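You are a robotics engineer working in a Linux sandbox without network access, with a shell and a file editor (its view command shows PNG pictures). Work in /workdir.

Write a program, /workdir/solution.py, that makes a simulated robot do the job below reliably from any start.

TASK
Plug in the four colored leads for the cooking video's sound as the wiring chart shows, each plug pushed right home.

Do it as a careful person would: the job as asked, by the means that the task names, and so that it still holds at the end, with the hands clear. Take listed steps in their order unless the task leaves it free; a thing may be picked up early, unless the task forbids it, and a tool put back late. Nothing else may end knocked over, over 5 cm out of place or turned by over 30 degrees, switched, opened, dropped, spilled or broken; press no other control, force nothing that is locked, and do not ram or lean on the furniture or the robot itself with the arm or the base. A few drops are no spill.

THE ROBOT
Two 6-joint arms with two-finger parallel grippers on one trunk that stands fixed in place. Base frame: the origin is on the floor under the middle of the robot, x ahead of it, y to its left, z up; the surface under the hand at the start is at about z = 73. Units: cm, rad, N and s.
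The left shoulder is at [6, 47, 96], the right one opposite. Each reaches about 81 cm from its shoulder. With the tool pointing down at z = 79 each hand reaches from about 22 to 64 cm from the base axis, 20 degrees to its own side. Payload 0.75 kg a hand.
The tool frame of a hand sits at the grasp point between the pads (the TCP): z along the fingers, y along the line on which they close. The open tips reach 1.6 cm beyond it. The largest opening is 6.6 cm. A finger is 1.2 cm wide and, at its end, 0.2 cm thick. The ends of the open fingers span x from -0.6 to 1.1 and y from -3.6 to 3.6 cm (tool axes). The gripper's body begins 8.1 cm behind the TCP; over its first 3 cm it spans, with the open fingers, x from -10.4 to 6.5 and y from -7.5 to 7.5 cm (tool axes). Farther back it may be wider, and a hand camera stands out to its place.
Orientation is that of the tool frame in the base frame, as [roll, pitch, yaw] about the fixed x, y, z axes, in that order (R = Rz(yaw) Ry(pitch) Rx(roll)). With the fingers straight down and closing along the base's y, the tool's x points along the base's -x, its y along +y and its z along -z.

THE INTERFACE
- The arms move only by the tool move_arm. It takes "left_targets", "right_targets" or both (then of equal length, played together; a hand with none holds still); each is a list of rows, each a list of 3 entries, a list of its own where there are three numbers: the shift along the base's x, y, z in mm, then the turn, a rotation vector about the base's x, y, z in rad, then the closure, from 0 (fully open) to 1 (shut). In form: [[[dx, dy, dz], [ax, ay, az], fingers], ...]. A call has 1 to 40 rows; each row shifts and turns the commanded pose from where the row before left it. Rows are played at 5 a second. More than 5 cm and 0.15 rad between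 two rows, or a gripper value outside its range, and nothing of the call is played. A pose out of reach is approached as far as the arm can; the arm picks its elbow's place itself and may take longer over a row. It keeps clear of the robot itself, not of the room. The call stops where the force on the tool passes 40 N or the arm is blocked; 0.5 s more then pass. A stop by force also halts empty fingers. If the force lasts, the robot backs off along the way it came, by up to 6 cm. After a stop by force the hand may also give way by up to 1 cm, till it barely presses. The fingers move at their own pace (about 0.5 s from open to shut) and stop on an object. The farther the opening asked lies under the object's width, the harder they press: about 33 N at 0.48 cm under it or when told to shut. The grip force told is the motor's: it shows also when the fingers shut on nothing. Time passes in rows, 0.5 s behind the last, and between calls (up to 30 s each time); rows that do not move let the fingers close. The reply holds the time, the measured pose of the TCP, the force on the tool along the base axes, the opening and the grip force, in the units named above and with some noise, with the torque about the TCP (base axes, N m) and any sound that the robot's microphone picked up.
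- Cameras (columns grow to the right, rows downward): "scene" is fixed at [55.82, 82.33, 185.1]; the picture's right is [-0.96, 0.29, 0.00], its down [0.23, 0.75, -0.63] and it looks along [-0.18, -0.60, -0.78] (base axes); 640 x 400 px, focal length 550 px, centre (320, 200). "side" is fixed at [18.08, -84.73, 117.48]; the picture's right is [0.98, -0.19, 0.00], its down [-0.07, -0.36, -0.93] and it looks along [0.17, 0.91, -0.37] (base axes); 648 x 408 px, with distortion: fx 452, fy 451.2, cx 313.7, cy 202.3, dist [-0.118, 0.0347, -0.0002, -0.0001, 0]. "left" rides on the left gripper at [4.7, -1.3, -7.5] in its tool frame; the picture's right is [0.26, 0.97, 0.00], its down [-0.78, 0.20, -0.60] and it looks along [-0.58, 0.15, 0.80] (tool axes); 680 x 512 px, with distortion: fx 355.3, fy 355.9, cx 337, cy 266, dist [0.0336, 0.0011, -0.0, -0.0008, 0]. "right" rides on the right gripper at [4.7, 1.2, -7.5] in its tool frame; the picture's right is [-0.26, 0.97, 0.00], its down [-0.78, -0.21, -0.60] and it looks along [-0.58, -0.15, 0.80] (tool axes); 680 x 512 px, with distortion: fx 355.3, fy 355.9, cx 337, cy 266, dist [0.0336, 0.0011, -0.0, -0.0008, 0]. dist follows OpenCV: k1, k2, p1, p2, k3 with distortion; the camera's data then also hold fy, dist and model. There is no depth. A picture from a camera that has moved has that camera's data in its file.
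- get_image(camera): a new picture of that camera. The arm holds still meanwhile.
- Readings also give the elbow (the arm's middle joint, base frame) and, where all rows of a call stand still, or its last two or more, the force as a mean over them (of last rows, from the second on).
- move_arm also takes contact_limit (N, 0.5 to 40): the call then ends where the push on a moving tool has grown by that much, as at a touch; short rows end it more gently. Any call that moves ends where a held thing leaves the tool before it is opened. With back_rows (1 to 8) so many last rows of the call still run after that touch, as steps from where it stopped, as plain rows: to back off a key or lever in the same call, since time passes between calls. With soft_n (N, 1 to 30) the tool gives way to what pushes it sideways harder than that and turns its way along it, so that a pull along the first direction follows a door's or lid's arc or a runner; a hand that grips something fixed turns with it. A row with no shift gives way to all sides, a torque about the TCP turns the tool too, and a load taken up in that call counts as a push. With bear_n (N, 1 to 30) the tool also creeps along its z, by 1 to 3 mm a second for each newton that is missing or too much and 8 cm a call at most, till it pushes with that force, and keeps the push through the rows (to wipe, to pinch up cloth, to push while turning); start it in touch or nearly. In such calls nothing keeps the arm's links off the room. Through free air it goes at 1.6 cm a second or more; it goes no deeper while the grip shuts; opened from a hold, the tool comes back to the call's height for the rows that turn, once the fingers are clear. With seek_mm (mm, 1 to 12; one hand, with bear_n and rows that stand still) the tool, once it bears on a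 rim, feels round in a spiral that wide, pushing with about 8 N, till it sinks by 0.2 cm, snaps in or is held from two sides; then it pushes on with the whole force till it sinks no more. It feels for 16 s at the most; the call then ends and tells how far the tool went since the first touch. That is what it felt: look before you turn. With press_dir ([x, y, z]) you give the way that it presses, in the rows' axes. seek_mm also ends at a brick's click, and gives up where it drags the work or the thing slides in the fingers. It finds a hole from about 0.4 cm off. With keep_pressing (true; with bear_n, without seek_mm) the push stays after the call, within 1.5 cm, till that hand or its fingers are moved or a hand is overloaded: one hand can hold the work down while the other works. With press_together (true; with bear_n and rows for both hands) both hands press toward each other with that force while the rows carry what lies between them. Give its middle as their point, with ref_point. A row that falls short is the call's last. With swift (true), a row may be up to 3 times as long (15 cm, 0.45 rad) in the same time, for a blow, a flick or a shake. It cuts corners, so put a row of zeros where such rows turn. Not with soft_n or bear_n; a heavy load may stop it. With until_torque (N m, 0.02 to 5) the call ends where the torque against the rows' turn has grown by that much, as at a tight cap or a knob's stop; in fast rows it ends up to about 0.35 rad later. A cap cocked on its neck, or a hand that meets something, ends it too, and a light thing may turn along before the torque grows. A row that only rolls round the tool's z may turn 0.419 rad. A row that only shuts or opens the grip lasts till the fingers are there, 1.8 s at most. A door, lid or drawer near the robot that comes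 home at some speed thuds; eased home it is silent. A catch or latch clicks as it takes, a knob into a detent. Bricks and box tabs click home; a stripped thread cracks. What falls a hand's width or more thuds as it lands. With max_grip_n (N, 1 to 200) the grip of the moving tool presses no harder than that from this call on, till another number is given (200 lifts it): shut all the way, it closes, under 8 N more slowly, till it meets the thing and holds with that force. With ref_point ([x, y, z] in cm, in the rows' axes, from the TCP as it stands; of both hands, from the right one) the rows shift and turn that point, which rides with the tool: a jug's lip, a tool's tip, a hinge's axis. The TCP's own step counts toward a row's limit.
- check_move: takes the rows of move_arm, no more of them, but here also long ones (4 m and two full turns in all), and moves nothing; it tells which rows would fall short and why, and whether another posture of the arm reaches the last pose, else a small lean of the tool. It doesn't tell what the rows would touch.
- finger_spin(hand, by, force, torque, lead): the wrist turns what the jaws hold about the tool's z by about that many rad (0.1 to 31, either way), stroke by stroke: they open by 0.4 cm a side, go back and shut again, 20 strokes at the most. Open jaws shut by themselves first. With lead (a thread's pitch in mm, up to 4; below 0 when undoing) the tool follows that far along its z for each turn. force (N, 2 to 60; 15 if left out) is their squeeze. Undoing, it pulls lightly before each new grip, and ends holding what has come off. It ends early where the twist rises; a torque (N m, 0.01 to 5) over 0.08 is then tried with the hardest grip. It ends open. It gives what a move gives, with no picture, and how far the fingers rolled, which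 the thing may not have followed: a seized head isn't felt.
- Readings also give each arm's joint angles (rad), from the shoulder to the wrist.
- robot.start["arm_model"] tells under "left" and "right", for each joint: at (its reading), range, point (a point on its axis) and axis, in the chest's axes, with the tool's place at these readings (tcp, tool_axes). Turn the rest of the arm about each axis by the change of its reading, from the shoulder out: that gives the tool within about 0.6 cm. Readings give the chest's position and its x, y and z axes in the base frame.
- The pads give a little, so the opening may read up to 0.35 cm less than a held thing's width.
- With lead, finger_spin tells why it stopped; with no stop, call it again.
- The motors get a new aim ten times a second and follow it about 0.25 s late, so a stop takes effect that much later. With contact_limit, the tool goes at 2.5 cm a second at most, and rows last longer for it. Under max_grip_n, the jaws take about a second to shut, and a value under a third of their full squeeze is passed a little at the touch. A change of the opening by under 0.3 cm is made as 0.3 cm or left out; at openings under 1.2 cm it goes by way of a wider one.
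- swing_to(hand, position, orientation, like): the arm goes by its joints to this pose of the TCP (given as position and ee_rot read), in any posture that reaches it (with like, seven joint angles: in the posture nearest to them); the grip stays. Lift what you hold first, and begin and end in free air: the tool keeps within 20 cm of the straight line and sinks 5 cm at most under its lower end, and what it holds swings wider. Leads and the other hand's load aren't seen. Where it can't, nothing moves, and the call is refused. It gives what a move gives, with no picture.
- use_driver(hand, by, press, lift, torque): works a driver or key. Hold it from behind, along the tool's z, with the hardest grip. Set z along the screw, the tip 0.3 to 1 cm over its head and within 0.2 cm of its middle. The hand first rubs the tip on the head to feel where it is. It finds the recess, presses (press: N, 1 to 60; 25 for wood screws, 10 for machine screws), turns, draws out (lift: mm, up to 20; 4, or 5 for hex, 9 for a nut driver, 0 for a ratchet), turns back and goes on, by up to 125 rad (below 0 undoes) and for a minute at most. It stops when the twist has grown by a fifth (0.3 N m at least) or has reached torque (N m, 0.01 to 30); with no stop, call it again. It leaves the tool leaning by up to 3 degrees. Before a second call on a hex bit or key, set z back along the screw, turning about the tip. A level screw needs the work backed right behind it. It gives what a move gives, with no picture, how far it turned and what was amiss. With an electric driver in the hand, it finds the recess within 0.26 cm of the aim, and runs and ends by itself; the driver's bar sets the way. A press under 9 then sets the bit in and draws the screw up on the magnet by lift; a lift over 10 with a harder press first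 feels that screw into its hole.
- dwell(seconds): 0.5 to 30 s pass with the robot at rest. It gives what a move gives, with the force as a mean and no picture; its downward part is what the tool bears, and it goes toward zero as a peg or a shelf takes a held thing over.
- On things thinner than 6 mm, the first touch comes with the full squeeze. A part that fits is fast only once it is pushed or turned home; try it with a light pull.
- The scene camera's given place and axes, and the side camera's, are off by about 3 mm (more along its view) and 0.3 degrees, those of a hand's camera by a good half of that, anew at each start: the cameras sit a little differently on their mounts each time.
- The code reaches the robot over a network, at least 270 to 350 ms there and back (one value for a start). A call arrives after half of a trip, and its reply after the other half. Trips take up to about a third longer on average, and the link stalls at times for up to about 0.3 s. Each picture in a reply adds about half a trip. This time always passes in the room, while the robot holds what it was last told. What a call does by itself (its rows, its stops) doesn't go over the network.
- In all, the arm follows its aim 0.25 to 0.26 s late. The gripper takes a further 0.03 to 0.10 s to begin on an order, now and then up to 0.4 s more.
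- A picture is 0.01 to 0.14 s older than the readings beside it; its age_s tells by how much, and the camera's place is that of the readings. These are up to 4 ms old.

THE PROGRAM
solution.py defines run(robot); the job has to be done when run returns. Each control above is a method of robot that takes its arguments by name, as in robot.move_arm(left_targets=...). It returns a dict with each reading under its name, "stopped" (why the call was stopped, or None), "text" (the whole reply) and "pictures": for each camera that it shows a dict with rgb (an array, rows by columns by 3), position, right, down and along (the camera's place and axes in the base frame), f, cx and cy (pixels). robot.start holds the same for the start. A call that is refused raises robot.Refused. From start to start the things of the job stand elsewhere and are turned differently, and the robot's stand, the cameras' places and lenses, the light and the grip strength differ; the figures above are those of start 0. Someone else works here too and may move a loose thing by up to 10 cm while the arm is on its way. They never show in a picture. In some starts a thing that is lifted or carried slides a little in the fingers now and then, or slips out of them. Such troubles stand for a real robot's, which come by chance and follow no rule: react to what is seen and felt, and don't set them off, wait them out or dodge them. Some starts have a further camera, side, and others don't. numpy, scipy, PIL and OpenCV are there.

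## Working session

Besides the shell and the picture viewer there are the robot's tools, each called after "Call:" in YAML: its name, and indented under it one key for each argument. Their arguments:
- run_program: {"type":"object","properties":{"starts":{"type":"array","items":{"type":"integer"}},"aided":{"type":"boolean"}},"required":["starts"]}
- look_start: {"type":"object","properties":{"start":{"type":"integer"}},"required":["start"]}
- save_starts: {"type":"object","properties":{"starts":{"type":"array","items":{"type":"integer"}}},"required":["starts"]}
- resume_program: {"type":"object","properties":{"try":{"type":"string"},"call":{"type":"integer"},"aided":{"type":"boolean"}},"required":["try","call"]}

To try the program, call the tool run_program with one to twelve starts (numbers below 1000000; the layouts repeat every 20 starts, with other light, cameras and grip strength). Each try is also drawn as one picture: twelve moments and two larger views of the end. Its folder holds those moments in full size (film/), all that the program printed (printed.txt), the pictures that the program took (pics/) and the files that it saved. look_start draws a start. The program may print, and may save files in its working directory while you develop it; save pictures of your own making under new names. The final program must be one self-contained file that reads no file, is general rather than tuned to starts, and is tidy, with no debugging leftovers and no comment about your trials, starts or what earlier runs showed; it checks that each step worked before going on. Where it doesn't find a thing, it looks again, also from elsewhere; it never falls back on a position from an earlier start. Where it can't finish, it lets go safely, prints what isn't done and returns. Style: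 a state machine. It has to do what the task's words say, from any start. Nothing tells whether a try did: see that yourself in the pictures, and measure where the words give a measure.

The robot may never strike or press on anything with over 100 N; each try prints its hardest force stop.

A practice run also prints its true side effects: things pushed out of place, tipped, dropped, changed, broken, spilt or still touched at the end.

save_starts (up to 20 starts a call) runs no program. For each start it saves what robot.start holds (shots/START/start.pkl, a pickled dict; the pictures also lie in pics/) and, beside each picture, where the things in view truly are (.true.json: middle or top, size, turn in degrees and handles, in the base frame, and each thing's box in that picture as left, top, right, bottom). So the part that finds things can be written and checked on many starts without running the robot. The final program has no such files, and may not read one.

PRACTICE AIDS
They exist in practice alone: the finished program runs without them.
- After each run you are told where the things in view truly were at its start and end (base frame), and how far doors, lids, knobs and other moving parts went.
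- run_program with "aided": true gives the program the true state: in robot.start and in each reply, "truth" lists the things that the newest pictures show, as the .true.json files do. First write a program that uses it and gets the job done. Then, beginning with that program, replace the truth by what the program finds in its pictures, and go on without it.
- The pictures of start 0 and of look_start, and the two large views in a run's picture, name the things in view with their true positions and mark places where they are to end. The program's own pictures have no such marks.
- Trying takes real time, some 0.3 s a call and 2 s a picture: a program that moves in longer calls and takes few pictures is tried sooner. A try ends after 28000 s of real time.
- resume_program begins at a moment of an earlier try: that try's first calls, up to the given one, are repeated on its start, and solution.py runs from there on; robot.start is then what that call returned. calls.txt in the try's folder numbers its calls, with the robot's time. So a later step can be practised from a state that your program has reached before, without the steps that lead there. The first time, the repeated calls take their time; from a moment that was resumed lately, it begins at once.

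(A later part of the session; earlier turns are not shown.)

```bash
cd /workdir && cat src/job.py
```

```text
class Job:
    """The state machine: each state is a method that does one step, checks it and gives the next state."""

    def __init__(self, robot):
        self.calibration = Calibration()
        self.arms = [Arm(robot, name, self.calibration) for name in ("left", "right")]
        self.colour_of = {socket: colour for colour, sockets in WIRING.items() for socket in sockets}
        self.loose = {colour: [] for colour in WIRING}  # sightings of plugs on the bench: pose, whether it is sure
        self.seats = {}  # for each socket with a plug in it: the arm, tilt and roll that put it there
        self.home = set()  # the sockets whose plug was seen to be right home
        self.setbacks = dict.fromkeys(self.colour_of, 0)
        self.surveys = self.entries = 0
        self.arm = self.socket = self.plug = self.lying = self.tilt = self.grip = self.roll = self.place = None
        self.holding = self.inspected = False

    def run(self):
        state = self.survey
        while state:
            try:
                state = state()
            except Setback as setback:
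                print(f"{self.socket or 'Survey'}: {setback}")
                state = self.recover
        for socket, colour in self.colour_of.items():
            if socket not in self.home:
                print(f"Not done: the {colour} lead is not home in the {socket}.")

    # Shared steps

    @property
    def boxes(self):
        """What the hand has to keep clear of: the fixtures and the other seated plugs."""
        rows = [SOCKETS[socket][0] for socket in self.seats if socket != self.socket]
        return np.concatenate([FIXTURES, np.reshape([[(-4, y - 0.75, 4), (0, y + 0.75, 5.4)] for y in rows], (-1, 2, 3))])

    @property
    def tip(self):
        """Where the held plug's tip is, from the mouth of its socket."""
        return apply(self.arm.pose @ self.grip, self.plug.tip) - [0, SOCKETS[self.socket][0], SOCKET_Z]

    def in_line(self, depth):
        """The tool's pose that has the held plug's tip so deep in its socket."""
        return at_socket(self.plug, self.socket, depth, self.roll) @ inverse(self.grip)

    def park(self, arm):
        place = self.calibration.x[:3] + [28, 36 * arm.side, 100]
        if np.linalg.norm(arm.pose[:3, 3] - place) > 6:
            arm.travel(frame(attitude(5), place), 14, self.boxes)

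    def take_turn(self, arm):
        self.park(self.arms[arm is self.arms[0]])
        self.arm = arm

    def nearer_arms(self, y):
        return sorted(self.arms, key=lambda arm: abs(arm.shoulder[1] + self.calibration.x[1] - y))

    def look(self):
        """A picture from where the hand is; it updates where the loose plugs lie."""
        view = self.arm.look()
        for colour, plug in PLUGS.items():
            found = [(pose, sure) for pose, sure in plug.on_bench(view) if not self.shows_seated(view, colour, pose)]
            for pose, sure in self.loose[colour]:
                here = [known for other, known in found if np.linalg.norm(other[:3, 3] - pose[:3, 3]) < 3.5]
                missing = view.shows(apply(pose, corners((-3, 3), (-2, 2), (0,)))).all() and view.depth(pose[:3, 3]) < 40
                if (sure and not any(here)) if here else not missing:
                    found = [(other, known) for other, known in found if np.linalg.norm(other[:3, 3] - pose[:3, 3]) >= 3.5]
                    found.append((pose, sure))
            self.loose[colour] = sorted(found, key=lambda sighting: not sighting[1])[:4]
        return view

    def shows_seated(self, view, colour, pose):
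        """Whether what seems to lie at this pose is a plug in its socket, seen against the bench."""
        homes = [[x, SOCKETS[socket][0], SOCKET_Z] for socket in WIRING[colour] if socket in self.seats for x in (-1.5, -3)]
        return any(np.linalg.norm(view.on_level(view.project([home]), pose[2, 3]) - pose[:3, 3]) < 2 for home in homes)

    def look_from(self, arm, place, tilts):
        """Look with the first of these tilts that the arm can take there; None if there is none."""
        for tilt in tilts:
            pose = frame(attitude(tilt), place)
            if arm.strain([pose], self.boxes) < 1.2:
                self.take_turn(arm)
                arm.closure = 0.0
                arm.travel(pose, 11, self.boxes)
                return self.look()
        return None

    def measure_grip(self, view):
        """Find the held plug in the view and keep its pose in the tool frame."""
        pose, share = self.plug.near(view, view.tool @ self.grip, Plug.HELD)
        if share > 0.55:
            self.grip = inverse(view.tool) @ pose
        return share > 0.55

    def short_of_home(self, view, socket):
        """How far the plug stands short of home in the socket (cm); None if it is not seen there."""
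        plug = PLUGS[self.colour_of[socket]]
        home = at_socket(plug, socket, plug.pin, self.seats[socket][2])
        for expected in (home, shifted(home, [-0.5 * plug.pin, 0, 0])):
            pose, share = plug.near(view, expected, Plug.SEATED)
            off = home[:3, 3] - pose[:3, 3]
            if share > 0.5 and np.abs(off[1:]).max() < 0.5:
                return off[0]
        return None

    def lay_down(self):
        pose = self.arm.pose
        self.arm.move(shifted(pose, [0, 0, fingertip_drop(pose[:3, :3]) + 0.3 - pose[2, 3]]), step=1.2)
        self.let_go()
        self.look()

    def let_go(self):
        arm = self.arm
        arm.open_to(self.plug.width + 1.1)
        self.holding = False
        arm.move(shifted(arm.pose, [-0.5, 0, 2]), shifted(arm.pose, [-3, 0, 5]), step=1.5)
        arm.open_to(WIDEST)

    # States

    def survey(self):
        """Find the sockets, and learn each arm's errors from views of them."""
        self.surveys += 1
        shift = (self.surveys - 1) * np.array([-1.0, 6.0 * (-1) ** self.surveys, 1.0])
        for arm, views in zip(self.arms, SURVEY):
            seen = 0
            for place, tilts in views:
                if seen or place[2] > 20:
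                    view = self.look_from(arm, place + shift * (not seen), tilts)
                    seen += view is not None and len(view.sockets) > 1
            if seen < 3:
                self.calibration.__init__()
                raise Setback("the sockets were not found")
        return self.choose

    def choose(self):
        """Take the sockets in the chart's order, and put off one that gives trouble."""
        waiting = [socket for socket in self.colour_of if socket not in self.home and self.setbacks[socket] < 9]
        if not waiting:
            return self.inspect
        self.socket = min(waiting, key=lambda socket: self.setbacks[socket] // 3)
        self.plug = PLUGS[self.colour_of[self.socket]]
        return self.revisit if self.socket in self.seats else self.find

    def find(self):
        """Pick the plug for the socket; look over the bench, at likely places first, if one is missing."""
        colour = self.plug.colour
        free = [socket for socket in WIRING[colour] if socket not in self.seats]
        row = sorted(range(32, -57, -14), key=lambda y: abs(y - SOCKETS[self.socket][0]))
        for x, y in [pose[:2, 3] for pose, sure in self.loose[colour] if not sure] + [(x, y) for y in row for x in (-9, -22)]:
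            if sum(sure for _, sure in self.loose[colour]) >= len(free):
                break
            for arm in self.nearer_arms(y):
                if self.look_from(arm, [min(x - 2, -11), y, 19], (4, -6, 14)):
                    break
        poses = sorted([pose for pose, sure in self.loose[colour] if sure][:len(free)], key=lambda pose: -pose[1, 3])
        if not poses:
            raise Setback(f"no loose {colour} plug is in sight")
        self.lying = poses[min(free.index(self.socket), len(poses) - 1)]
        return self.plan

    def plan(self):
        """Choose the arm and its tilt, and a place to lay the plug first if it lies awkwardly."""
        strains = insert_strains(self.arms, self.plug, self.socket, self.boxes)
        strain, arm, self.tilt = best_pick(self.lying, strains, self.boxes)
        self.place = None
        if strain > 2:
            ways = []
            for y in np.linspace(self.lying[1, 3], SOCKETS[self.socket][0], 3):
                for x, aside, yaw in [(x, aside, yaw) for x in (-10, -14) for aside in (0, -5, 5) for yaw in (0, 25, -25)]:
                    place = lying_at(self.plug, x, y + aside, yaw)
                    ways.append((best_pick(place, strains, self.boxes)[0], place))
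            moves = {(arm, tilt): pick_strain(arm, self.lying, tilt, self.boxes) for arm in self.arms for tilt in (0, 8, 15, 22, 29, -10)}
            for onward, place in sorted(ways, key=lambda way: way[0]):
                first, mover, tilt = best_pick(place, moves, self.boxes)
                if first < np.inf and onward + 1 < strain:
                    arm, self.tilt, self.place = mover, tilt, place
                    break
        if arm is None:
            raise Setback("the plug lies out of reach")
        self.take_turn(arm)
        return self.approach

    def approach(self):
        """Hover over the plug and see where exactly it lies now."""
        arm = self.arm
        arm.closure = 0.25
        for attempt in range(4):
            hover = hover_pose(self.lying, self.tilt)
            if attempt:
                arm.move(hover)
            else:
                arm.travel(hover, 9, self.boxes)
            self.view = self.look()
            moves = [(np.linalg.norm(pose[:3, 3] - self.lying[:3, 3]), pose) for pose, sure in self.loose[self.plug.colour] if sure]
            moved, pose = min(moves, key=lambda move: move[0], default=(np.inf, None))
            if moved > 3.5:
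                raise Setback("the plug is not where it was")
            turned, self.lying = abs(difference(pose, self.lying)[5]), pose
            if moved < 1.0 and turned < 0.15:
                return self.grasp
            if pick_strain(arm, pose, self.tilt, self.boxes) > 2.5:
                return self.plan
        raise Setback("the plug does not lie still")

    def grasp(self):
        """Come down where no lead is in the way, take the plug, and draw it out from under any that lies across it."""
        arm, plug = self.arm, self.plug
        self.inspected = False
        behind, covered = way_in(self.view, plug, self.lying)
        arm.closure = 1 - (plug.width + 1.4) / WIDEST
        steps = [(behind, height) for height in (2.6, 1.8, 0.9, 0.3)] + [(k, 0.15) for k in np.arange(behind - 1, 0, -1)] + [(0, 0)]
        for back, height in steps:
            arm.move(shifted(grasp_pose(self.lying, self.tilt, -0.2 - back, -arm.centre), [0, 0, height]), step=1.2)
        self.grip = inverse(arm.pose) @ self.lying
        arm.open_to(0)
        self.holding = arm.gap > 0.3
        if abs(arm.gap - plug.width + 0.1) > 0.2:
            raise Setback(f"the fingers closed to {arm.gap} cm, not on the plug alone")
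        self.grip = frame(attitude(self.tilt).T, self.grip[:3, 3] * [1, 0, 1] + [0, arm.centre, 0])
        self.loose[plug.colour] = [sighting for sighting in self.loose[plug.colour] if sighting[0] is not self.lying]
        pull = -self.lying[:3, 0] * [1, 1, 0] * (plug.pin + 3.5) * covered
        arm.move(shifted(arm.pose, [0, 0, 0.3]), shifted(arm.pose, pull + [0, 0, 0.3]), shifted(arm.pose, pull + [0, 0, 2]), step=1.0)
        if not self.measure_grip(arm.look()):
            raise Setback("the plug is not seen between the fingers")
        arm.centre = self.grip[1, 3]
        return self.carry if self.place is None else self.shift

    def shift(self):
        """Lay the plug where it can be taken in a way that suits its socket."""
        self.arm.travel(shifted(self.place, [0, 0, 1.5]) @ inverse(self.grip), 6, self.boxes)
        self.lay_down()
        self.setbacks[self.socket] += 1
        return self.choose

    def facing(self, aside=0.0, lower=0.0):
        """The tool's pose from which both the held plug and its socket's ring can be seen."""
        offset = [0, -(0.65 + 0.18 * self.plug.pin + aside) * self.arm.side, -0.6 - lower]
        return at_socket(self.plug, self.socket, -2.5, self.roll) @ frame(p=offset) @ inverse(self.grip)

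    def carry(self):
        strain, self.roll = best_roll(self.arm, self.plug, self.socket, self.grip, self.boxes)
        if strain == np.inf:
            raise Setback("the plug sits askew in the fingers")
        self.arm.travel(self.facing(), 9, self.boxes)
        self.entries = 0
        return self.align

    def align(self):
        """Measure ring and plug in one picture, and bring the tip before the hole."""
        arm = self.arm
        for aside, lower in ((0.0, 0.0), (-0.4, 0.6), (0.4, 0.3), (-0.7, 1.1)):
            arm.settle(self.facing(aside, lower), 0.2, 2)
            view = arm.look()
            held = self.measure_grip(view)
            if held and self.socket in view.sockets:
                break
        if not held:
            raise Setback("the plug is not seen between the fingers")
        if arm.strain([self.in_line(self.plug.pin)], self.boxes, arm.q) == np.inf:
            raise Setback("the plug sits askew in the fingers")
        for _ in range(3):
            for depth in (-2.2, -1.6, -1.1, -0.65, -0.25):
                arm.move(self.in_line(depth), step=1.0)
            if np.linalg.norm(self.tip[1:]) < 0.14:
                break
        return self.enter

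    def enter(self):
        """Feel for the hole; back off and aim anew if the pin does not go in."""
        arm = self.arm
        self.entries += 1
        arm.snapped = False
        arm.seek(3 + 2 * self.entries)
        if self.tip[0] > 0.3:
            return self.push
        arm.move(shifted(arm.pose, [-2, 0, 0]), step=1.0)
        if self.entries < 4:
            return self.align
        raise Setback("the plug does not go into the socket")

    def push(self):
        """Push harder and harder, keeping the plug in line with the socket, till it snaps home."""
        arm, trim = self.arm, np.zeros(6)
        for force in range(6, 50, 4):
            straight = arm.joints_for(self.in_line(self.tip[0]), arm.q)[0]
            stopped = arm.press(straight + trim, force, (arm.pose @ self.grip)[:3, 3])
            if (arm.snapped and force > 6) or self.tip[0] > self.plug.pin + 0.5:
                break
            if not stopped:
                trim += 0.7 * (arm.joints_for(self.in_line(self.tip[0]), arm.q)[0] - arm.q)
        arm.relax()
        return self.release

    def release(self):
        self.allowance = 0.2 if self.arm.snapped or self.socket in self.seats else -np.inf
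        self.seats[self.socket] = (self.arm, self.tilt, self.roll)
        self.let_go()
        return self.verify

    def revisit(self):
        """Go back to a plug that is in its socket."""
        arm, self.tilt, self.roll = self.seats[self.socket]
        self.grip, self.allowance = usual_grip(self.plug, self.tilt), 0.2
        self.take_turn(arm)
        arm.closure = 0.0
        arm.travel(shifted(self.in_line(self.plug.pin), [-3, 0, 5]), 12, self.boxes)
        return self.verify

    def verify(self):
        """See whether the plug is right home."""
        arm = self.arm
        for step in ([0, 0, 0], [-2, 1.5, 1], [-1, -3, 2]):
            arm.settle(shifted(arm.pose, step), 0.5, 1)
            short = self.short_of_home(self.look(), self.socket)
            if short is not None:
                break
        if short is None:
            del self.seats[self.socket]
            raise Setback("the plug is not seen in the socket")
        if short < self.allowance:
            self.home.add(self.socket)
            return self.choose
        self.setbacks[self.socket] += 1
        self.short = short
        return self.regrip if self.setbacks[self.socket] % 3 else self.choose

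    def regrip(self):
        """Take hold again of a plug that stands short of home."""
        arm = self.arm
        self.inspected = arm.snapped = False
        self.grip = shifted(usual_grip(self.plug, self.tilt), [0, arm.centre, -0.4])
        goal = self.in_line(self.plug.pin - self.short)
        arm.closure = 1 - (self.plug.width + 1.4) / WIDEST
        for height in (3.5, 2.4, 1.2, 0.4, 0.0):
            arm.move(shifted(goal, [0, 0, height]), step=1.2)
        self.grip = inverse(arm.pose) @ at_socket(self.plug, self.socket, self.plug.pin - self.short, self.roll)
        arm.open_to(0)
        self.holding = arm.gap > 0.3
        if not self.holding:
            raise Setback("the fingers missed the plug")
        return self.push

    def recover(self):
        """Leave what is held in its socket or on the bench, get clear and look again."""
        arm = self.arm
        if self.socket is None:
            return self.survey if self.surveys < 4 else self.finish
        self.setbacks[self.socket] += 1
        try:
            arm.relax()
            if self.holding and arm.gap > 0.3:
                if self.tip[0] > 0.6 and np.linalg.norm(self.tip[1:]) < 1:
                    return self.release
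                if self.tip[0] > -6 and self.tip[2] > -2.2:
                    arm.move(shifted(arm.pose, [-6 - self.tip[0], 0, 0]), step=1.5)
                self.lay_down()
            elif arm.pose[2, 3] < 9:
                self.let_go()
                self.look()
        except Setback:
            arm.open_to(self.plug.width + 1.1)
        self.holding = False
        return self.choose

    def inspect(self):
        """Once the last plug has been handled, look at every one again."""
        if self.inspected:
            return self.finish
        self.inspected = True
        for socket in self.home:
            self.setbacks[socket] = min(self.setbacks[socket], 2) if socket in self.seats else 0
        self.home.clear()
        return self.choose

    def finish(self):
        for arm in self.arms:
            try:
                self.park(arm)
            except Setback as setback:
                print(f"The {arm.name} hand is not parked: {setback}")
        return None


SURVEY = [
    [((-19, 14, 24), (28, 15)), ((-18, 24, 21), (3,)), ((-18, 4, 21), (3, 12)), ((-16, -6, 13), (25, 35)),
     ((-15, 6, 11), (30, 20)), ((-14, 17, 12), (20, 10))],
    [((-19, -34, 24), (28, 15)), ((-18, -44, 21), (3,)), ((-18, -24, 21), (3, 12)), ((-16, -16, 13), (25, 35)),
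     ((-15, -28, 11), (30, 20)), ((-14, -40, 12), (20, 10))],
]


def run(robot):
    Job(robot).run()
```

```bash
cd /workdir && cat src/vision.py src/plan.py
```

```text
def colour_margins(smooth):
    """By how much each pixel has each colour (above 0: it has it), with the wooden top as the reference."""
    logs = np.log(smooth + 8)
    chroma = logs[..., ::2] - logs[..., 1:2]
    few, wood = chroma[::4, ::4], WOOD
    for _ in range(4):
        near = np.linalg.norm(few - wood, axis=2) < 0.17
        if near.sum() > 200:
            wood = np.median(few[near], 0)
    red, blue = np.moveaxis(chroma - np.clip(wood - WOOD, -0.15, 0.15), 2, 0)
    brightness = float(np.median(smooth[::4, ::4, 0][near])) if near.any() else 120.0
    return {
        "red": np.minimum(red + 0.9 * blue - 0.3, red - 0.25),
        "blue": blue - red - 0.35,
        "green": np.minimum(-red - 0.15, -blue - 0.1),
        "yellow": np.minimum(-blue - 0.7 * red - 0.42, red + 0.2),
        "orange": np.minimum(red - 0.45, -blue - 0.3),
        "black": 0.55 - smooth.max(2) / brightness,
    }


def sample(image, pixels):
    grid = np.asarray(pixels, np.float32)
    values = cv2.remap(image, grid.reshape(len(grid), -1, 2), None, cv2.INTER_LINEAR, borderMode=cv2.BORDER_CONSTANT)
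    return values.reshape(grid.shape[:-1] + image.shape[2:])


class View:
    """A picture of a hand's camera, free of distortion, with its pose in the bench frame."""

    def __init__(self, picture, mount, gap):
        self.f = picture["f"]
        self.K = np.array([[self.f, 0, picture["cx"]], [0, picture.get("fy", self.f), picture["cy"]], [0, 0, 1.0]])
        distortion = np.asarray(picture.get("dist", np.zeros(5)), float)
        self.rgb = cv2.undistort(picture["rgb"], self.K, distortion)
        self.smooth = cv2.GaussianBlur(self.rgb.astype(np.float32), (0, 0), 0.8)
        self.margins = colour_margins(self.smooth)
        self.free = cv2.erode(cv2.undistort(np.ones(self.rgb.shape[:2], np.float32), self.K, distortion), np.ones((7, 7)), borderValue=0)
        for side in (1, -1):
            cv2.fillConvexPoly(self.free, cv2.convexHull(self.project(finger(side, gap), mount).astype(np.int32)), 0)
        self.pose = self.q = None

    def has(self, colour):
        return np.clip(0.5 + self.margins[colour] / 0.2, 0, 1)

    def tinged(self, colour):
        return np.clip(1 + self.margins[colour] / 0.22, 0, 1)

    def project(self, points, pose=None):
        local = apply(inverse(self.pose if pose is None else pose), points) @ self.K.T
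        return local[..., :2] / np.maximum(local[..., 2:], 0.5)

    def depth(self, points):
        return apply(inverse(self.pose), points)[..., 2]

    def shows(self, points):
        """Whether each point lies in the picture and clear of the fingers."""
        return sample(self.free, self.project(np.reshape(points, (-1, 3)))).ravel() > 0.9

    def on_level(self, pixels, z):
        rays = np.c_[pixels, np.ones(len(pixels))] @ np.linalg.inv(self.K).T @ self.pose[:3, :3].T
        return self.pose[:3, 3] + rays * ((z - self.pose[2, 3]) / np.minimum(rays[:, 2:], -1e-3))


class Plug:
    """The shape of a lead's plugs.  Plug frame: origin in the body's middle, x toward the pin."""

    LYING = [1.0, 1.0, 0.1, 0.02, 0.04, 0.3]
    HELD = [0.5, 0.3, 0.3, 0.02, 0.15, 0.015]
    SEATED = [1.0, 0.15, 0.05, 0.3, 0.02, 0.02]

    def __init__(self, colour, width, pin, pin_width):
        self.colour, self.width, self.pin = colour, width, pin
        half, radius = np.array([3.0, width, width]) / 2, 0.31
        self.tip = np.array([half[0] + pin, 0, 0])
        ball = corners(*[(0, 0.45, 1)] * 3)
        ball = ball[ball.max(1) == 1]
        ball /= np.linalg.norm(ball, axis=1, keepdims=True)
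        signs = corners(*[(-1, 1)] * 3)
        angles = np.arange(16) * np.pi / 8
        circle = np.c_[0 * angles, np.cos(angles), np.sin(angles)]
        self.box = (half - radius / 3) * signs
        self.parts = [((half - radius + radius * ball) * signs[:, None]).reshape(-1, 3),
                      np.r_[circle * 0.42 - [half[0], 0, 0], circle * 0.29 - [half[0] + 1, 0, 0]],
                      np.r_[circle * pin_width / 2 + [half[0], 0, 0], circle * pin_width / 2 + self.tip]]

    def outline(self, view, pose, held):
        """Points on the visible outlines of body (0), black sleeve (1) and pin (2), their normals and parts."""
        hulls, rows = [], []
        for part in self.parts:
            pixels = view.project(apply(pose, part)).astype(np.float32)
            order = cv2.convexHull(pixels, returnPoints=False).ravel()
            hulls.append((part[np.r_[order, order[0]]], pixels[np.r_[order, order[0]]]))
        eye = apply(inverse(pose), view.pose[:3, 3])
        covers = [1, None, 0] if eye[0] < 0 else [2, 0, None]
        for k, ((points, pixels), cover) in enumerate(zip(hulls, covers)):
            steps = np.diff(pixels, axis=0)
            lengths = np.linalg.norm(steps, axis=1) + 1e-6
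            along = np.r_[0, np.cumsum(lengths)]
            s = np.arange(0, along[-1], max(1.5, along[-1] / 120, view.f / view.depth(pose[:3, 3]) / 14))
            i = np.searchsorted(along, s, "right") - 1
            t = ((s - along[i]) / lengths[i])[:, None]
            on, normals = points[i] + t * (points[i + 1] - points[i]), (steps / lengths[:, None])[i, ::-1] * [1, -1]
            seen = np.array([cover is None or cv2.pointPolygonTest(hulls[cover][1], tuple(pixel), True) < -1.5
                             for pixel in (pixels[i] + t * steps[i]).tolist()])
            if held and k == 0:
                seen &= (on[:, 1] * np.sign(eye[1]) < 0.3) | (np.abs(on[:, 0]) > 1.17)
            rows.append(np.c_[on, normals, np.full(len(s), k)][seen])
        rows = np.concatenate(rows)
        return rows[:, :3], rows[:, 3:5], rows[:, 5].astype(int)

    def edge_strengths(self, view, pixels, normals, parts, reach):
        """Along each normal: the offsets, the slope of the picture, and how like the part's edge it is."""
        steps = np.arange(-reach - 2, reach + 2.1, 0.5)
        lines = pixels[:, None] + steps[:, None] * normals[:, None]
        colours, own, black = (sample(image, lines) for image in (view.smooth, view.tinged(self.colour), view.tinged("black")))
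        slope = np.linalg.norm(colours[:, 5:-3] - colours[:, 3:-5], axis=2)
        gates = np.stack([own[:, :-8] * (1 - 0.6 * own[:, 8:]),
                          black[:, :-8] * (colours[:, 8:].max(2) > colours[:, :-8].max(2)),
                          np.full(slope.shape, 0.6 if reach <= 3 else 0.0)])
        return steps[4:-4], slope, slope * gates[parts, np.arange(len(parts))]

    def refine(self, view, pose, expected, spread, reaches=(7, 5, 4, 3, 3)):
        """Fit the outline, tied to the expected pose by spread (cm and rad, plug axes): pose, share that fits."""
        stiffness = np.diag(1 / np.asarray(spread, float) ** 2)
        nudges = [frame(rot(d[3:]), d[:3]) for d in np.eye(6) * 1e-3]
        for reach in reaches:
            points, normals, parts = self.outline(view, pose, spread is self.HELD)
            pixels = view.project(apply(pose, points))
            steps, slope, strength = self.edge_strengths(view, pixels, normals, parts, reach)
            strength = strength[:, 1:-1] * (slope[:, 1:-1] >= np.maximum(slope[:, :-2], slope[:, 2:]))
            rows, best = np.arange(len(parts)), np.argmax(strength * np.exp(-(steps[1:-1] / reach) ** 2), 1)
            before, top, after = (slope[rows, best + k] for k in range(3))
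            offset = steps[1 + best] + 0.25 * np.clip((after - before) / np.maximum(2 * top - before - after, 1e-3), -1, 1)
            clear = np.clip((strength[rows, best] - 1.5) / 6, 0, 1)
            J = np.array([((view.project(apply(pose @ n, points)) - pixels) * normals).sum(1) for n in nudges]).T / 1e-3
            pull, d = difference(np.eye(4), inverse(pose) @ expected), np.zeros(6)
            for _ in range(5):
                weights = 0.5 * clear / (1 + ((offset - J @ d) / (reach / 2.5)) ** 2) ** 2
                d = np.linalg.solve(J.T * weights @ J + stiffness, J.T @ (weights * offset) + stiffness @ pull)
            pose = pose @ frame(rot(d[3:]), d[:3])
        return pose, np.mean(((np.abs(offset - J @ d) < 1.5) & (clear > 0.2))[parts < 2])

    def near(self, view, expected, spread):
        """The plug near an expected pose, held or seated, from where it may have slid or tipped: pose, share that fits."""
        held, span = spread is self.HELD, 45
        pitches = np.radians(range(-35, 36, 5)) if held else [0.0]
        slope_x, slope_y = (cv2.Sobel(view.smooth, cv2.CV_32F, k, 1 - k) / 8 for k in (1, 0))
        maps = {}
        for k in range(16):
            n = np.array([np.cos(k * np.pi / 8), np.sin(k * np.pi / 8)], np.float32)
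            edge = cv2.dilate(np.minimum(np.linalg.norm(slope_x * n[0] + slope_y * n[1], axis=2) / 14, 1), np.ones((3, 3)))
            for part, colour in enumerate((self.colour, "black")):
                inner = cv2.warpAffine(view.tinged(colour), np.c_[np.eye(2), 3 * n], edge.shape[::-1])
                maps[part, k] = np.pad(edge * inner, 2 * span)
        guesses, ray = [], expected[:3, 3] - view.pose[:3, 3]
        for pitch in pitches:
            for farther in (-0.05, 0.0, 0.05):
                pose = shifted(expected @ frame(rot([0, pitch, 0])), farther * ray)
                points, normals, parts = self.outline(view, pose, held)
                pixels = np.clip(np.round(view.project(apply(pose, points))), -span, np.add(view.free.shape[::-1], span - 1)).astype(int) + span
                ways = np.round(np.arctan2(normals[:, 1], normals[:, 0]) / (np.pi / 8)).astype(int) % 16
                score = np.mean([maps[part, way][v:v + 2 * span + 1, u:u + 2 * span + 1]
                                 for (u, v), way, part in zip(pixels, ways, parts) if part < 2], 0)
                _, top, _, (u, v) = cv2.minMaxLoc(score)
                shift = view.pose[:3, :2] @ [u - span, v - span] * view.depth(pose[:3, 3]) / view.f
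                guesses.append((top, shifted(pose, shift)))
        guesses.sort(key=lambda guess: -guess[0])
        return max((self.refine(view, pose, expected, spread, (5, 4, 3, 3, 3)) for _, pose in guesses[:4]), key=lambda fit: fit[1])

    def likeness(self, view, poses):
        """For each pose, how well the colours in the picture suit a plug there (1 at best)."""
        probes = np.r_[self.box, [[-1.9, 0, 0], [-2.2, 0, 0], [-3.0, 0, 0]]]
        pixels = view.project(probes @ np.swapaxes(poses[:, :3, :3], 1, 2) + poses[:, None, :3, 3])
        box, middle = pixels[:, :8], pixels[:, :8].mean(1, keepdims=True)
        angles = np.arange(16) * np.pi / 8
        outline = np.take_along_axis(box, np.argmax(box @ [np.cos(angles), np.sin(angles)], 1)[..., None], 1)
        sides = np.roll(outline, -1, 1) - outline
        weights = np.linalg.norm(sides, axis=2)
        weights = np.tile(weights / weights.sum(1, keepdims=True) / 3, 3)
        rim = np.concatenate([outline + k * sides for k in (0.17, 0.5, 0.83)], 1) - middle
        own = view.has(self.colour)
        inside = (sample(own, middle + 0.8 * rim) + sample(own, middle + 0.4 * rim)) / 2
        body = (weights * (inside - sample(own, middle + 1.25 * rim))).sum(1)
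        sleeve = sample(view.has("black") * (1 - own) * view.free, pixels[:, 8:10]).mean(1)
        return 0.75 * body + 0.17 * sleeve + 0.08 * sample(own, pixels[:, 10:])[:, 0]

    def leads_around(self, view, pose):
        """Where the picture shows any lead or plug but this one."""
        own = (view.margins[self.colour] > 0).astype(np.uint8)
        for part in (self.box + np.sign(self.box) * 0.35, corners((-5.0, -1.5), (-0.6, 0.6), (-0.7, 0.4))):
            cv2.fillConvexPoly(own, cv2.convexHull(view.project(apply(pose, part)).astype(np.int32)), 0)
        others = np.any([view.margins[colour] > 0 for colour in WIRING if colour != self.colour], 0)
        return cv2.morphologyEx(own | others, cv2.MORPH_OPEN, np.ones((5, 5))).astype(np.float32)

    def on_bench(self, view):
        """The plugs that lie on the bench in this view: pairs of a pose and whether it is seen whole and fits."""
        mask = cv2.morphologyEx((view.margins[self.colour] > 0).astype(np.uint8), cv2.MORPH_CLOSE, np.ones((3, 3)))
        inset = cv2.distanceTransform(mask, cv2.DIST_L2, 5)
        rows, columns = np.nonzero(inset > 2.5)
        places = view.on_level(np.c_[columns, rows], self.width / 2)
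        inset = inset[rows, columns] * view.depth(places) / view.f
        places = places[(inset > 0.4) & (inset < 1.3) & (np.abs(places[:, :2] - [-21, -10]) < [21, 65]).all(1)]
        places = np.unique(np.round(places[:, :2] / 0.3), axis=0)[:1000] * 0.3
        if not len(places):
            return []
        headings = np.array([frame(rot([0, 0, a]), [0, 0, self.width / 2]) for a in np.radians(range(0, 360, 12))])
        poses = np.tile(headings, (len(places), 1, 1))
        poses[:, :2, 3] = np.repeat(places, len(headings), 0)
        scores, found = self.likeness(view, poses), []
        while scores.max() > 0.45 and len(found) < 4:
            guess = poses[np.argmax(scores)]
            pose, share = self.refine(view, guess, guess, self.LYING)
            sure = share > 0.55 and scores.max() > 0.6 and view.shows(apply(pose, [[-2.6, 0, 0], [0, 0, 0], [2.2, 0, 0]])).all()
            found.append((pose if sure else guess, sure))
            scores[(np.abs(apply(inverse(guess), poses[:, :3, 3])[:, :2]) < [2.8, 1.2]).all(1)] = 0
        return found


PLUGS = {plug.colour: plug for plug in (Plug("red", 1.5, 3.0, 0.58), Plug("blue", 1.5, 3.0, 0.58),
                                        Plug("green", 1.3, 1.4, 0.3), Plug("yellow", 1.3, 1.0, 0.45))}


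def heading(pose):
    return np.degrees(np.arctan2(pose[1, 0], pose[0, 0]))


def lying_at(plug, x, y, yaw):
    return frame(rot([0, 0, np.radians(yaw)]), [x, y, plug.width / 2])


def at_socket(plug, socket, depth, roll=0.0):
    """The plug's pose in line with the socket, its tip so deep in it."""
    return frame(rot([np.radians(roll), 0, 0]), [depth - plug.tip[0], SOCKETS[socket][0], SOCKET_Z])


def fingertip_drop(R):
    """How far the fingers reach below the tool's origin in this attitude."""
    return -np.min(np.r_[finger(1, 1.5), finger(-1, 1.5)] @ R[2])


def grasp_pose(lying, tilt, along=-0.2, aside=0.0):
    """The tool's pose with its fingertips just over the bench on either side of the plug's body."""
    R = attitude(tilt, heading(lying))
    place = apply(lying, [along, aside, 0]) - R @ [0.1, 0, 1.1]
    return frame(R, [place[0], place[1], fingertip_drop(R) + 0.08 + max(0, lying[2, 3] - 0.95)])


def hover_pose(lying, tilt):
    return shifted(grasp_pose(lying, tilt, along=-0.7 - 0.06 * tilt), [0, 0, 4.5])


def usual_grip(plug, tilt):
    """The plug's pose in the tool frame when it is taken from the bench with this tilt."""
    lying = lying_at(plug, 0, 0, 0)
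    return inverse(grasp_pose(lying, tilt)) @ lying


def way_in(view, plug, lying):
    """How far behind the grip the fingers can come down clear of leads, and whether one lies across the plug."""
    leads, side = plug.leads_around(view, lying), plug.width / 2 + 0.8

    def crowding(xs, ys, zs):
        return np.mean(sample(leads, view.project(apply(lying, lattice(xs, ys, zs, step=0.25)))))

    heights = (0.3 - plug.width / 2, plug.width / 2)
    costs = {back: 0.01 * back + sum(crowding((-1.0 - back, 0.5 - back), (y, y), heights) for y in (side, -side)) for back in range(4)}
    return min(costs, key=costs.get), crowding((-0.5, plug.tip[0] + 0.3), (-side, side), (0.4, 0.9)) > 0.03


def pick_strain(arm, lying, tilt, boxes):
    return arm.strain([hover_pose(lying, tilt), grasp_pose(lying, tilt)], boxes)


def best_roll(arm, plug, socket, grip, boxes):
    """Strain and roll about the plug's axis of the easiest way to push it in with this grip."""
    ways = []
    for roll in (0, 12, -12, 24, -24, 36, -36):
        poses = [at_socket(plug, socket, depth, roll) @ inverse(grip) for depth in (-2.5, plug.pin)]
        ways.append((arm.strain(poses, boxes) + 0.4 * (roll / 30) ** 2, roll))
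        if ways[-1][0] < 0.05 + 0.4 * (roll / 30) ** 2:
            break
    return min(ways)


def insert_strains(arms, plug, socket, boxes):
    """For each arm and tilt with which the plug can be pushed into the socket, the strain of it."""
    strains = {}
    for arm in arms:
        for tilt in TILTS:
            strain = best_roll(arm, plug, socket, usual_grip(plug, tilt), boxes)[0]
            if strain < np.inf:
                strains[arm, tilt] = strain + 0.3 * ((tilt - 29) / 15) ** 2
    return strains


def best_pick(lying, strains, boxes):
    """Strain, arm and tilt of the easiest way to take the plug straight from where it lies to its socket."""
    best = (np.inf, None, None)
    for (arm, tilt), strain in sorted(strains.items(), key=lambda item: item[1]):
        if strain < best[0]:
            best = min(best, (strain + pick_strain(arm, lying, tilt, boxes), arm, tilt), key=lambda way: way[0])
    return best
```

```bash
cd /workdir && cat src/calib.py src/dev.py src/exp.py build.sh ed.py dv.py off.py; ls runs; ls runs/016_start6
```

```text
def find_rings(rgb):
    """Bright rings with a dark hole: rows of column, row, mean diameter."""
    zoom = 2
    grey = cv2.resize(cv2.GaussianBlur(rgb.min(2), (0, 0), 0.5), None, fx=zoom, fy=zoom, interpolation=cv2.INTER_CUBIC)
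    hits = []
    for level in range(44, 236, 10):
        contours, tree = cv2.findContours((grey > level).astype(np.uint8), cv2.RETR_CCOMP, cv2.CHAIN_APPROX_NONE)
        for contour, (_, _, child, parent) in zip(contours, tree[0] if contours else []):
            if parent >= 0 or child < 0 or tree[0][child][0] >= 0 or not 40 < len(contour) < 450 or len(contours[child]) < 8:
                continue
            centre, axes, _ = cv2.fitEllipse(contour)
            hole, bore, _ = cv2.fitEllipse(contours[child])
            area, bore_share = np.pi / 4 * axes[0] * axes[1], bore[0] * bore[1] / (axes[0] * axes[1])
            if (abs(cv2.contourArea(contour) - area) < 0.025 * area and axes[0] > 0.35 * axes[1]
                    and np.hypot(*np.subtract(centre, hole)) < 0.1 * axes[0] + 0.5
                    and 0.03 < bore_share < 0.42):
                hits.append([*(np.add(centre, 0.5) / zoom - 0.5), np.sqrt(axes[0] * axes[1]) / zoom, bore_share])
    hits, rings = np.reshape(hits, (-1, 4)), []
    while len(hits):
        same = np.hypot(*(hits[:, :2] - hits[0, :2]).T) < 3
        if same.sum() >= 2 and np.median(hits[same, 3]) < 0.32:
            rings.append(np.median(hits[same, :3], 0))
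        hits = hits[~same]
    return np.reshape(rings, (-1, 3))


def housing_colour(view, ring):
    angles = np.arange(12) * np.pi / 6
    around = ring[:2] + 0.85 * ring[2] * np.c_[np.cos(angles), np.sin(angles)]
    return next((colour for colour in ("red", "blue", "orange") if np.median(sample(view.margins[colour], around)) > 0), "grey")


class Calibration:
    """Kalman filter on the socket rings: where the bench is, and how both arms' readings err."""

    def __init__(self):
        self.x = np.zeros(42)
        self.x[:3] = [-51.0, -9.0, -73.0]
        arm = [0.5] * 3 + [0.005] * 3 + [0.015, 0.012, 0.012, 0.05, 0.04, 0.04] + [0.17] * 3 + [0.004] * 3
        self.P = np.diag(np.array([5.0, 10.0, 0.2, 0.002, 0.002, 0.06] + arm + arm) ** 2)

    def poses(self, arm, q, x=None):
        """Tool and camera in the bench frame, and the camera's derivative by the state."""
        x = self.x if x is None else x
        own = x[arm.slot]
        bench = frame(rot(x[3:6]), x[:3])
        base = bench @ shifted(turn_about(arm.shoulder, own[3:6]), own[:3])
        tool, axes, points = arm.forward(q + own[6:12], base)
        camera = tool @ arm.mount @ frame(rot(own[15:]), own[12:15])
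        c, eye, zero = camera[:3, 3], np.eye(3), np.zeros((3, 3))

        def turning(axes, points):
            return np.r_[np.cross(axes, c - points).T, axes.T]

        G = np.zeros((6, len(x)))
        G[:, :6] = np.c_[np.r_[eye, zero], turning(eye, x[:3])]
        G[:, arm.slot] = np.c_[np.r_[eye, zero], turning(eye, points[1]), turning(axes, points),
                               np.r_[camera[:3, :3], zero], np.r_[zero, camera[:3, :3]]]
        return tool, camera, G

    def base(self, arm):
        own = self.x[arm.slot]
        return frame(rot(self.x[3:6]), self.x[:3]) @ shifted(turn_about(arm.shoulder, own[3:6]), own[:3])

    JITTER = np.diag(np.array([0.04] * 3 + [0.0012] * 3) ** 2)

    @staticmethod
    def pixel_slopes(view, camera, points):
        centre = view.project(points, camera)
        moved = [frame(rot(d[3:]) @ camera[:3, :3], camera[:3, 3] + d[:3]) for d in np.eye(6) * 1e-4]
        return centre.ravel(), np.array([(view.project(points, m) - centre).ravel() for m in moved]).T / 1e-4

    def solve(self, arm, q, view, points, pixels):
        """The state that these rings lead to: misfit, state, covariance, camera pose."""
        x = self.x
        for _ in range(4):
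            _, camera, G = self.poses(arm, q, x)
            expected, C = self.pixel_slopes(view, camera, points)
            H = C @ G
            S = H @ self.P @ H.T + C @ self.JITTER @ C.T + 0.3 ** 2 * np.eye(len(H))
            surprise = pixels.ravel() - expected + H @ (x - self.x)
            weighted = np.linalg.solve(S, surprise)
            x = self.x + self.P @ H.T @ weighted
        d = self.JITTER @ C.T @ weighted
        camera = self.poses(arm, q, x)[1]
        camera = frame(rot(d[3:]) @ camera[:3, :3], camera[:3, 3] + d[:3])
        return surprise @ weighted, x, self.P - self.P @ H.T @ np.linalg.solve(S, H @ self.P), camera

    def observe(self, arm, view):
        """Tell which ring is which, learn from them, and correct the view's pose.  Gives the sockets seen."""
        rings = find_rings(view.rgb)
        housings = [housing_colour(view, ring) for ring in rings]
        _, camera, G = self.poses(arm, view.q)
        expected, C = self.pixel_slopes(view, camera, RINGS)
        doubt = C @ (G @ self.P @ G.T + self.JITTER) @ C.T + np.eye(len(C))
        pairs = []
        for i, j in np.ndindex(len(rings), len(RINGS)):
            rows = slice(2 * j, 2 * j + 2)
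            off = rings[i, :2] - expected[rows]
            if off @ np.linalg.solve(doubt[rows, rows], off) < 40:
                pairs.append((i, j))

        def judge(chosen):
            seen, named = np.array(chosen).T
            misfit, x, P, camera = self.solve(arm, view.q, view, RINGS[named], rings[seen, :2])
            centres = view.project(RINGS[named], camera)
            spans = np.stack([view.project(RINGS[named] + d, camera) - centres for d in np.eye(3)[1:] * 0.01], 1)
            sizes = np.sqrt(np.abs(np.linalg.det(spans))) * 100 * RING_WIDTHS[named]
            odd = sum(housings[i] != HOUSINGS[j] for i, j in chosen) + 2 * np.sum(np.abs(rings[seen, 2] / sizes - 1) > 0.17)
            return 12 * (len(chosen) - odd) - misfit / 2, dict(chosen), x, P, camera

        readings = []
        for seed in pairs:
            if any(reading[1].get(seed[0]) == seed[1] for reading in readings):
                continue
            reading = judge([seed])
            untried = list(pairs) if reading[0] > -6 else []
            while True:
                centres = view.project(RINGS, reading[4])
                misses = {(i, j): np.linalg.norm(rings[i, :2] - centres[j]) / rings[i, 2] for i, j in untried
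                          if i not in reading[1] and j not in reading[1].values()}
                if min(misses.values(), default=9) > 1.5:
                    break
                pair = min(misses, key=misses.get)
                untried.remove(pair)
                reading = max(reading, judge([*reading[1].items(), pair]), key=lambda r: r[0])
            readings.append(reading)
        readings.sort(key=lambda r: -r[0])
        if not readings:
            return []
        score, names, x, P, camera = readings[0]
        rivals = [r[0] for r in readings if any(names.get(i, j) != j for i, j in r[1].items())]
        lone_guess = len(names) == 1 and np.diag(doubt).reshape(-1, 2)[list(names.values())].mean() > 400
        if score < max(rivals + [0]) + 4 or lone_guess:
            return []
        self.x, self.P = x, P
        view.tool, view.pose = self.poses(arm, view.q)[0], camera
        return [list(SOCKETS)[j] for j in names.values()]


import pickle, builtins
np.set_printoptions(suppress=True, linewidth=200, precision=2)
_n = [0]; _views = []; _moves = []; _log = open('log.txt', 'w'); _calls = [0]; _t = [0]
def L(*a):
    _log.write(f'[{_n[0]} c{_calls[0]} t{_t[0]:.0f}] ' + ' '.join(str(x) for x in a) + '\n'); _log.flush()
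def print(*a):
    L('!!', *a); builtins.print(f'[{_n[0]}]', *[str(x)[:110] for x in a])
def wrap(cls, name):
    def deco(f):
        old = getattr(cls, name)
        def new(self, *a, **k): return f(old, self, *a, **k)
        new.__name__ = name
        setattr(cls, name, new)
    return deco
@wrap(Arm, 'look')
def _(old, self):
    v = old(self); _n[0] += 1; _calls[0] += 1
    _views.append((self.name, v.pose, v.tool, self.gap, None, v.sockets))
    pickle.dump(_views, open('views.pkl', 'wb'))
    return v
@wrap(Arm, 'read')
def _(old, self, r):
    old(self, r); _t[0] = r['time_s']; self.reply = r; self.wrench = np.r_[r[self.name + '_wrist_force'], r[self.name + '_ft_torque']]
    if r is self.robot.start: return
    _calls[0] += 1
    if r['stopped'] and 'sank' not in r['stopped']: L('   stop', r['stopped'][:100])
    if r.get('heard') and r['heard'] != 'snap': L('   heard', r['heard'])
@wrap(Arm, 'move')
def _(old, self, *g, **k):
    q0, s0 = self.q.copy(), self.slack.copy(); old(self, *g, **k)
    _moves.append((self.name, q0, s0, self.joints_for(g[-1], self.q)[0], self.q.copy(), self.slack.copy(), len(g), self.gap, self.wrench, self.bias.copy()))
_press = []
@wrap(Arm, 'press')
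def _(old, self, q, force, point):
    s = old(self, q, force, point)
    if force: _press.append('%d:%.2f(%d,%.1f)%s' % (force, J[0].plug.pin - J[0].tip[0], np.linalg.norm(self.wrench[:3]), np.degrees(np.linalg.norm(difference(self.pose, J[0].in_line(0))[3:])), '*' * self.snapped))
    return s
_way_in = way_in
def way_in(*a):
    r = _way_in(*a)
    if any(r): L('   way in', r)
    return r
@wrap(Arm, 'seek')
def _(old, self, r):
    t0, c = J[0].tip, _calls[0]; old(self, r); L('   seek from', t0, 'to', J[0].tip, 'calls', _calls[0] - c)
@wrap(Job, 'push')
def _(old, self):
    p0, t0 = self.arm.pose, self.tip; _press.clear(); r = old(self)
    L('   push', *_press, 'to', self.tip); return r
@wrap(Job, 'enter')
def _(old, self):
    t0 = self.tip; r = old(self)
    if r != self.push: L('   MISS from', t0)
    return r
J = []
@wrap(Job, 'run')
def _(old, self):
    J.append(self); old(self); pickle.dump(_moves, open('moves.pkl', 'wb')); L('end', self.setbacks.values())
@wrap(Job, 'measure_grip')
def _(old, self, view):
    ok = old(self, view)
    L('   grip', ok, self.grip[:3, 3], 'pitch %.1f' % np.degrees(rotvec(attitude(self.tilt) @ self.grip[:3, :3])[1]), 'share %.2f' % _share[0], 'ring', self.socket in view.sockets, 'gap', self.arm.gap)
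    return ok
_share = [0]
@wrap(Plug, 'near')
def _(old, self, *a):
    r = old(self, *a); _share[0] = r[1]; return r
@wrap(Job, 'short_of_home')
def _(old, self, view, socket):
    s = old(self, view, socket); L('   short', socket, s if s is None else round(s, 2), 'share %.2f' % _share[0]); return s
@wrap(Job, 'approach')
def _(old, self):
    L(self.socket, self.arm.name, 'tilt', self.tilt, 'at', self.lying[:3, 3].round(1), round(heading(self.lying)), '' if self.place is None else ('->', self.place[:2, 3], heading(self.place)))
    return old(self)
@wrap(Job, 'align')
def _(old, self):
    L('  align roll', self.roll); return old(self)
@wrap(Job, 'regrip')
def _(old, self):
    print('regrip', self.socket); return old(self)

np.set_printoptions(suppress=True,precision=2,linewidth=200)
def run(robot):
    robot.start['pictures']=robot.get_image(camera='right')['pictures']
    a=Arm(robot,'right',Calibration()); a.closure=1.0
    ref=a.forward(np.array([0.91827,0.92698,1.11367,-0.50019,0.69747,1.24442]))[0]
    cmd=a.reading.copy(); K=np.array([78,200,300,52,56,30.])
    def goto(lead,n=3):
        nonlocal cmd
        goal=a.forward(a.q+lead)[0]
        aims=[cmd]+between(cmd,[goal],1.5,0.05); cmd=goal
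        steps=[difference(b,c) for b,c in zip(aims,aims[1:])]
        r=a.play([[list(d[:3]*10),list(d[3:]),1.0] for d in steps]+a.still(n))
        if r['stopped']: cmd=a.reading.copy()
        print('   rows',len(steps),'tcp lead',np.linalg.norm(goal[:3,3]-a.reading[:3,3]).round(1),(lead*1e3).round(),(r['stopped'] or '')[:70],r.get('heard'),r['time_s'])
        return r
    for F in [(14,0,0),(18,0,0),(20,2,0),(22,4,0),(24,4,0),(26,4,0),(28,4,0),(30,4,0),(32,4,0),(35,4,0)]:
        T,ax,pt=a.forward(a.q); point=T[:3,3]+[2.5,0,-1.2]
        r=goto(np.cross(ax,point-pt)@F/100/K)
        d=difference(ref,a.forward(a.q)[0])
        print(F,d[:3],np.degrees(d[3:]).round(1),a.wrench[:3].round(),a.wrench[3:].round(1))
        if snapped(r): break
cd /workdir; cat src/core.py src/vision.py src/calib.py src/arm.py src/plan.py src/job.py > solution.py; [ "$1" = dev ] && cat src/dev.py >> solution.py; python3 -c "import solution"
def sub(f,a,b):
    s=open(f).read(); assert s.count(a)==1,(f,a,s.count(a)); open(f,'w').write(s.replace(a,b))
def cut(f,a,b,new):
    s=open(f).read(); assert s.count(a)==1,(f,a,s.count(a)); i=s.index(a); j=s.index(b,i); open(f,'w').write(s[:i]+new+s[j:])
"""python3 dv.py RUN COLS SCALE CROP n1 n2 ...: the n-th look of a run (1-based)"""
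import sys,cv2,glob
from mont import mont
run=glob.glob('runs/'+sys.argv[1]+'*')[0]; cols=int(sys.argv[2]); sc=float(sys.argv[3]); crop=sys.argv[4]=='c'
fs=[f for f in sorted(glob.glob(run+'/pics/*.png'),key=lambda f:int(f.split('/')[-1].split('_')[0])) if not f.split('/')[-1].startswith('000')]
ims=[];lab=[]
for n in sys.argv[5:]:
    f=fs[int(n)-1]; im=cv2.imread(f)
    if crop: im=im[60:400,210:470]
    ims.append(cv2.rotate(im,cv2.ROTATE_180));lab.append(n+':'+f.split('/')[-1][:-4])
mont(ims,'v/a.png',cols,sc,lab)
import sys,pickle,json,glob,cv2,time,numpy as np
np.set_printoptions(precision=2,suppress=True,linewidth=200)
exec(''.join(open(f'src/{n}.py').read() for n in ('core','vision','calib','arm','plan')))
from mont import mont
def prep(p,pose,mount,gap=6.6):
    v=View(p,mount,gap); v.pose=pose
    return v
def mount_of(st,h):
    r,pi,y=st[h+'_ee_rot']; T=frame(rot([0,0,y])@rot([0,pi,0])@rot([r,0,0]),st[h+'_position'])
    return inverse(T)@camera_pose(st['pictures'][h])
def draw(v,kind,pose,im,k=1,o=(0,0),held=False,col=(255,255,255)):
    pts,n,parts=kind.outline(v,pose,held)
    for q in (v.project(apply(pose,pts))-o+.5)*k-.5: cv2.circle(im,(int(round(q[0])),int(round(q[1]))),0 if k==1 else 1,col,-1)
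ST0=pickle.load(open('shots/0/start.pkl','rb'))
def load(run,n):
    run=glob.glob('runs/'+run+'*')[0]
    fs=[f for f in sorted(glob.glob(run+'/pics/*.png'),key=lambda f:int(f.split('/')[-1].split('_')[0])) if not f.split('/')[-1].startswith('000')]
    h,pose,tool,gap=pickle.load(open(run+'/views.pkl','rb'))[n-1][:4]
    js=fs[n-1][:-4]+'.json'
    import os
    p=json.load(open(js if os.path.exists(js) else run+f'/pics/000_{h}.json')); p['rgb']=cv2.imread(fs[n-1])[...,::-1].copy()
    v=prep(p,pose,mount_of(ST0,h),gap); v.tool=tool; v.hand=h
    return v
002_start0
003_start0
003_start1
003_start4
004_start0
005_start0
006_start0
007_start0
008_start0
009_start0
010_start0
011_start0
011_start4
012_start0
013_start0
014_start0
015_start0
015_start6
016_start6
016_start9
calls.txt
film
film.png
log.txt
moves.pkl
pics
printed.txt
solution.py
views.pkl
```

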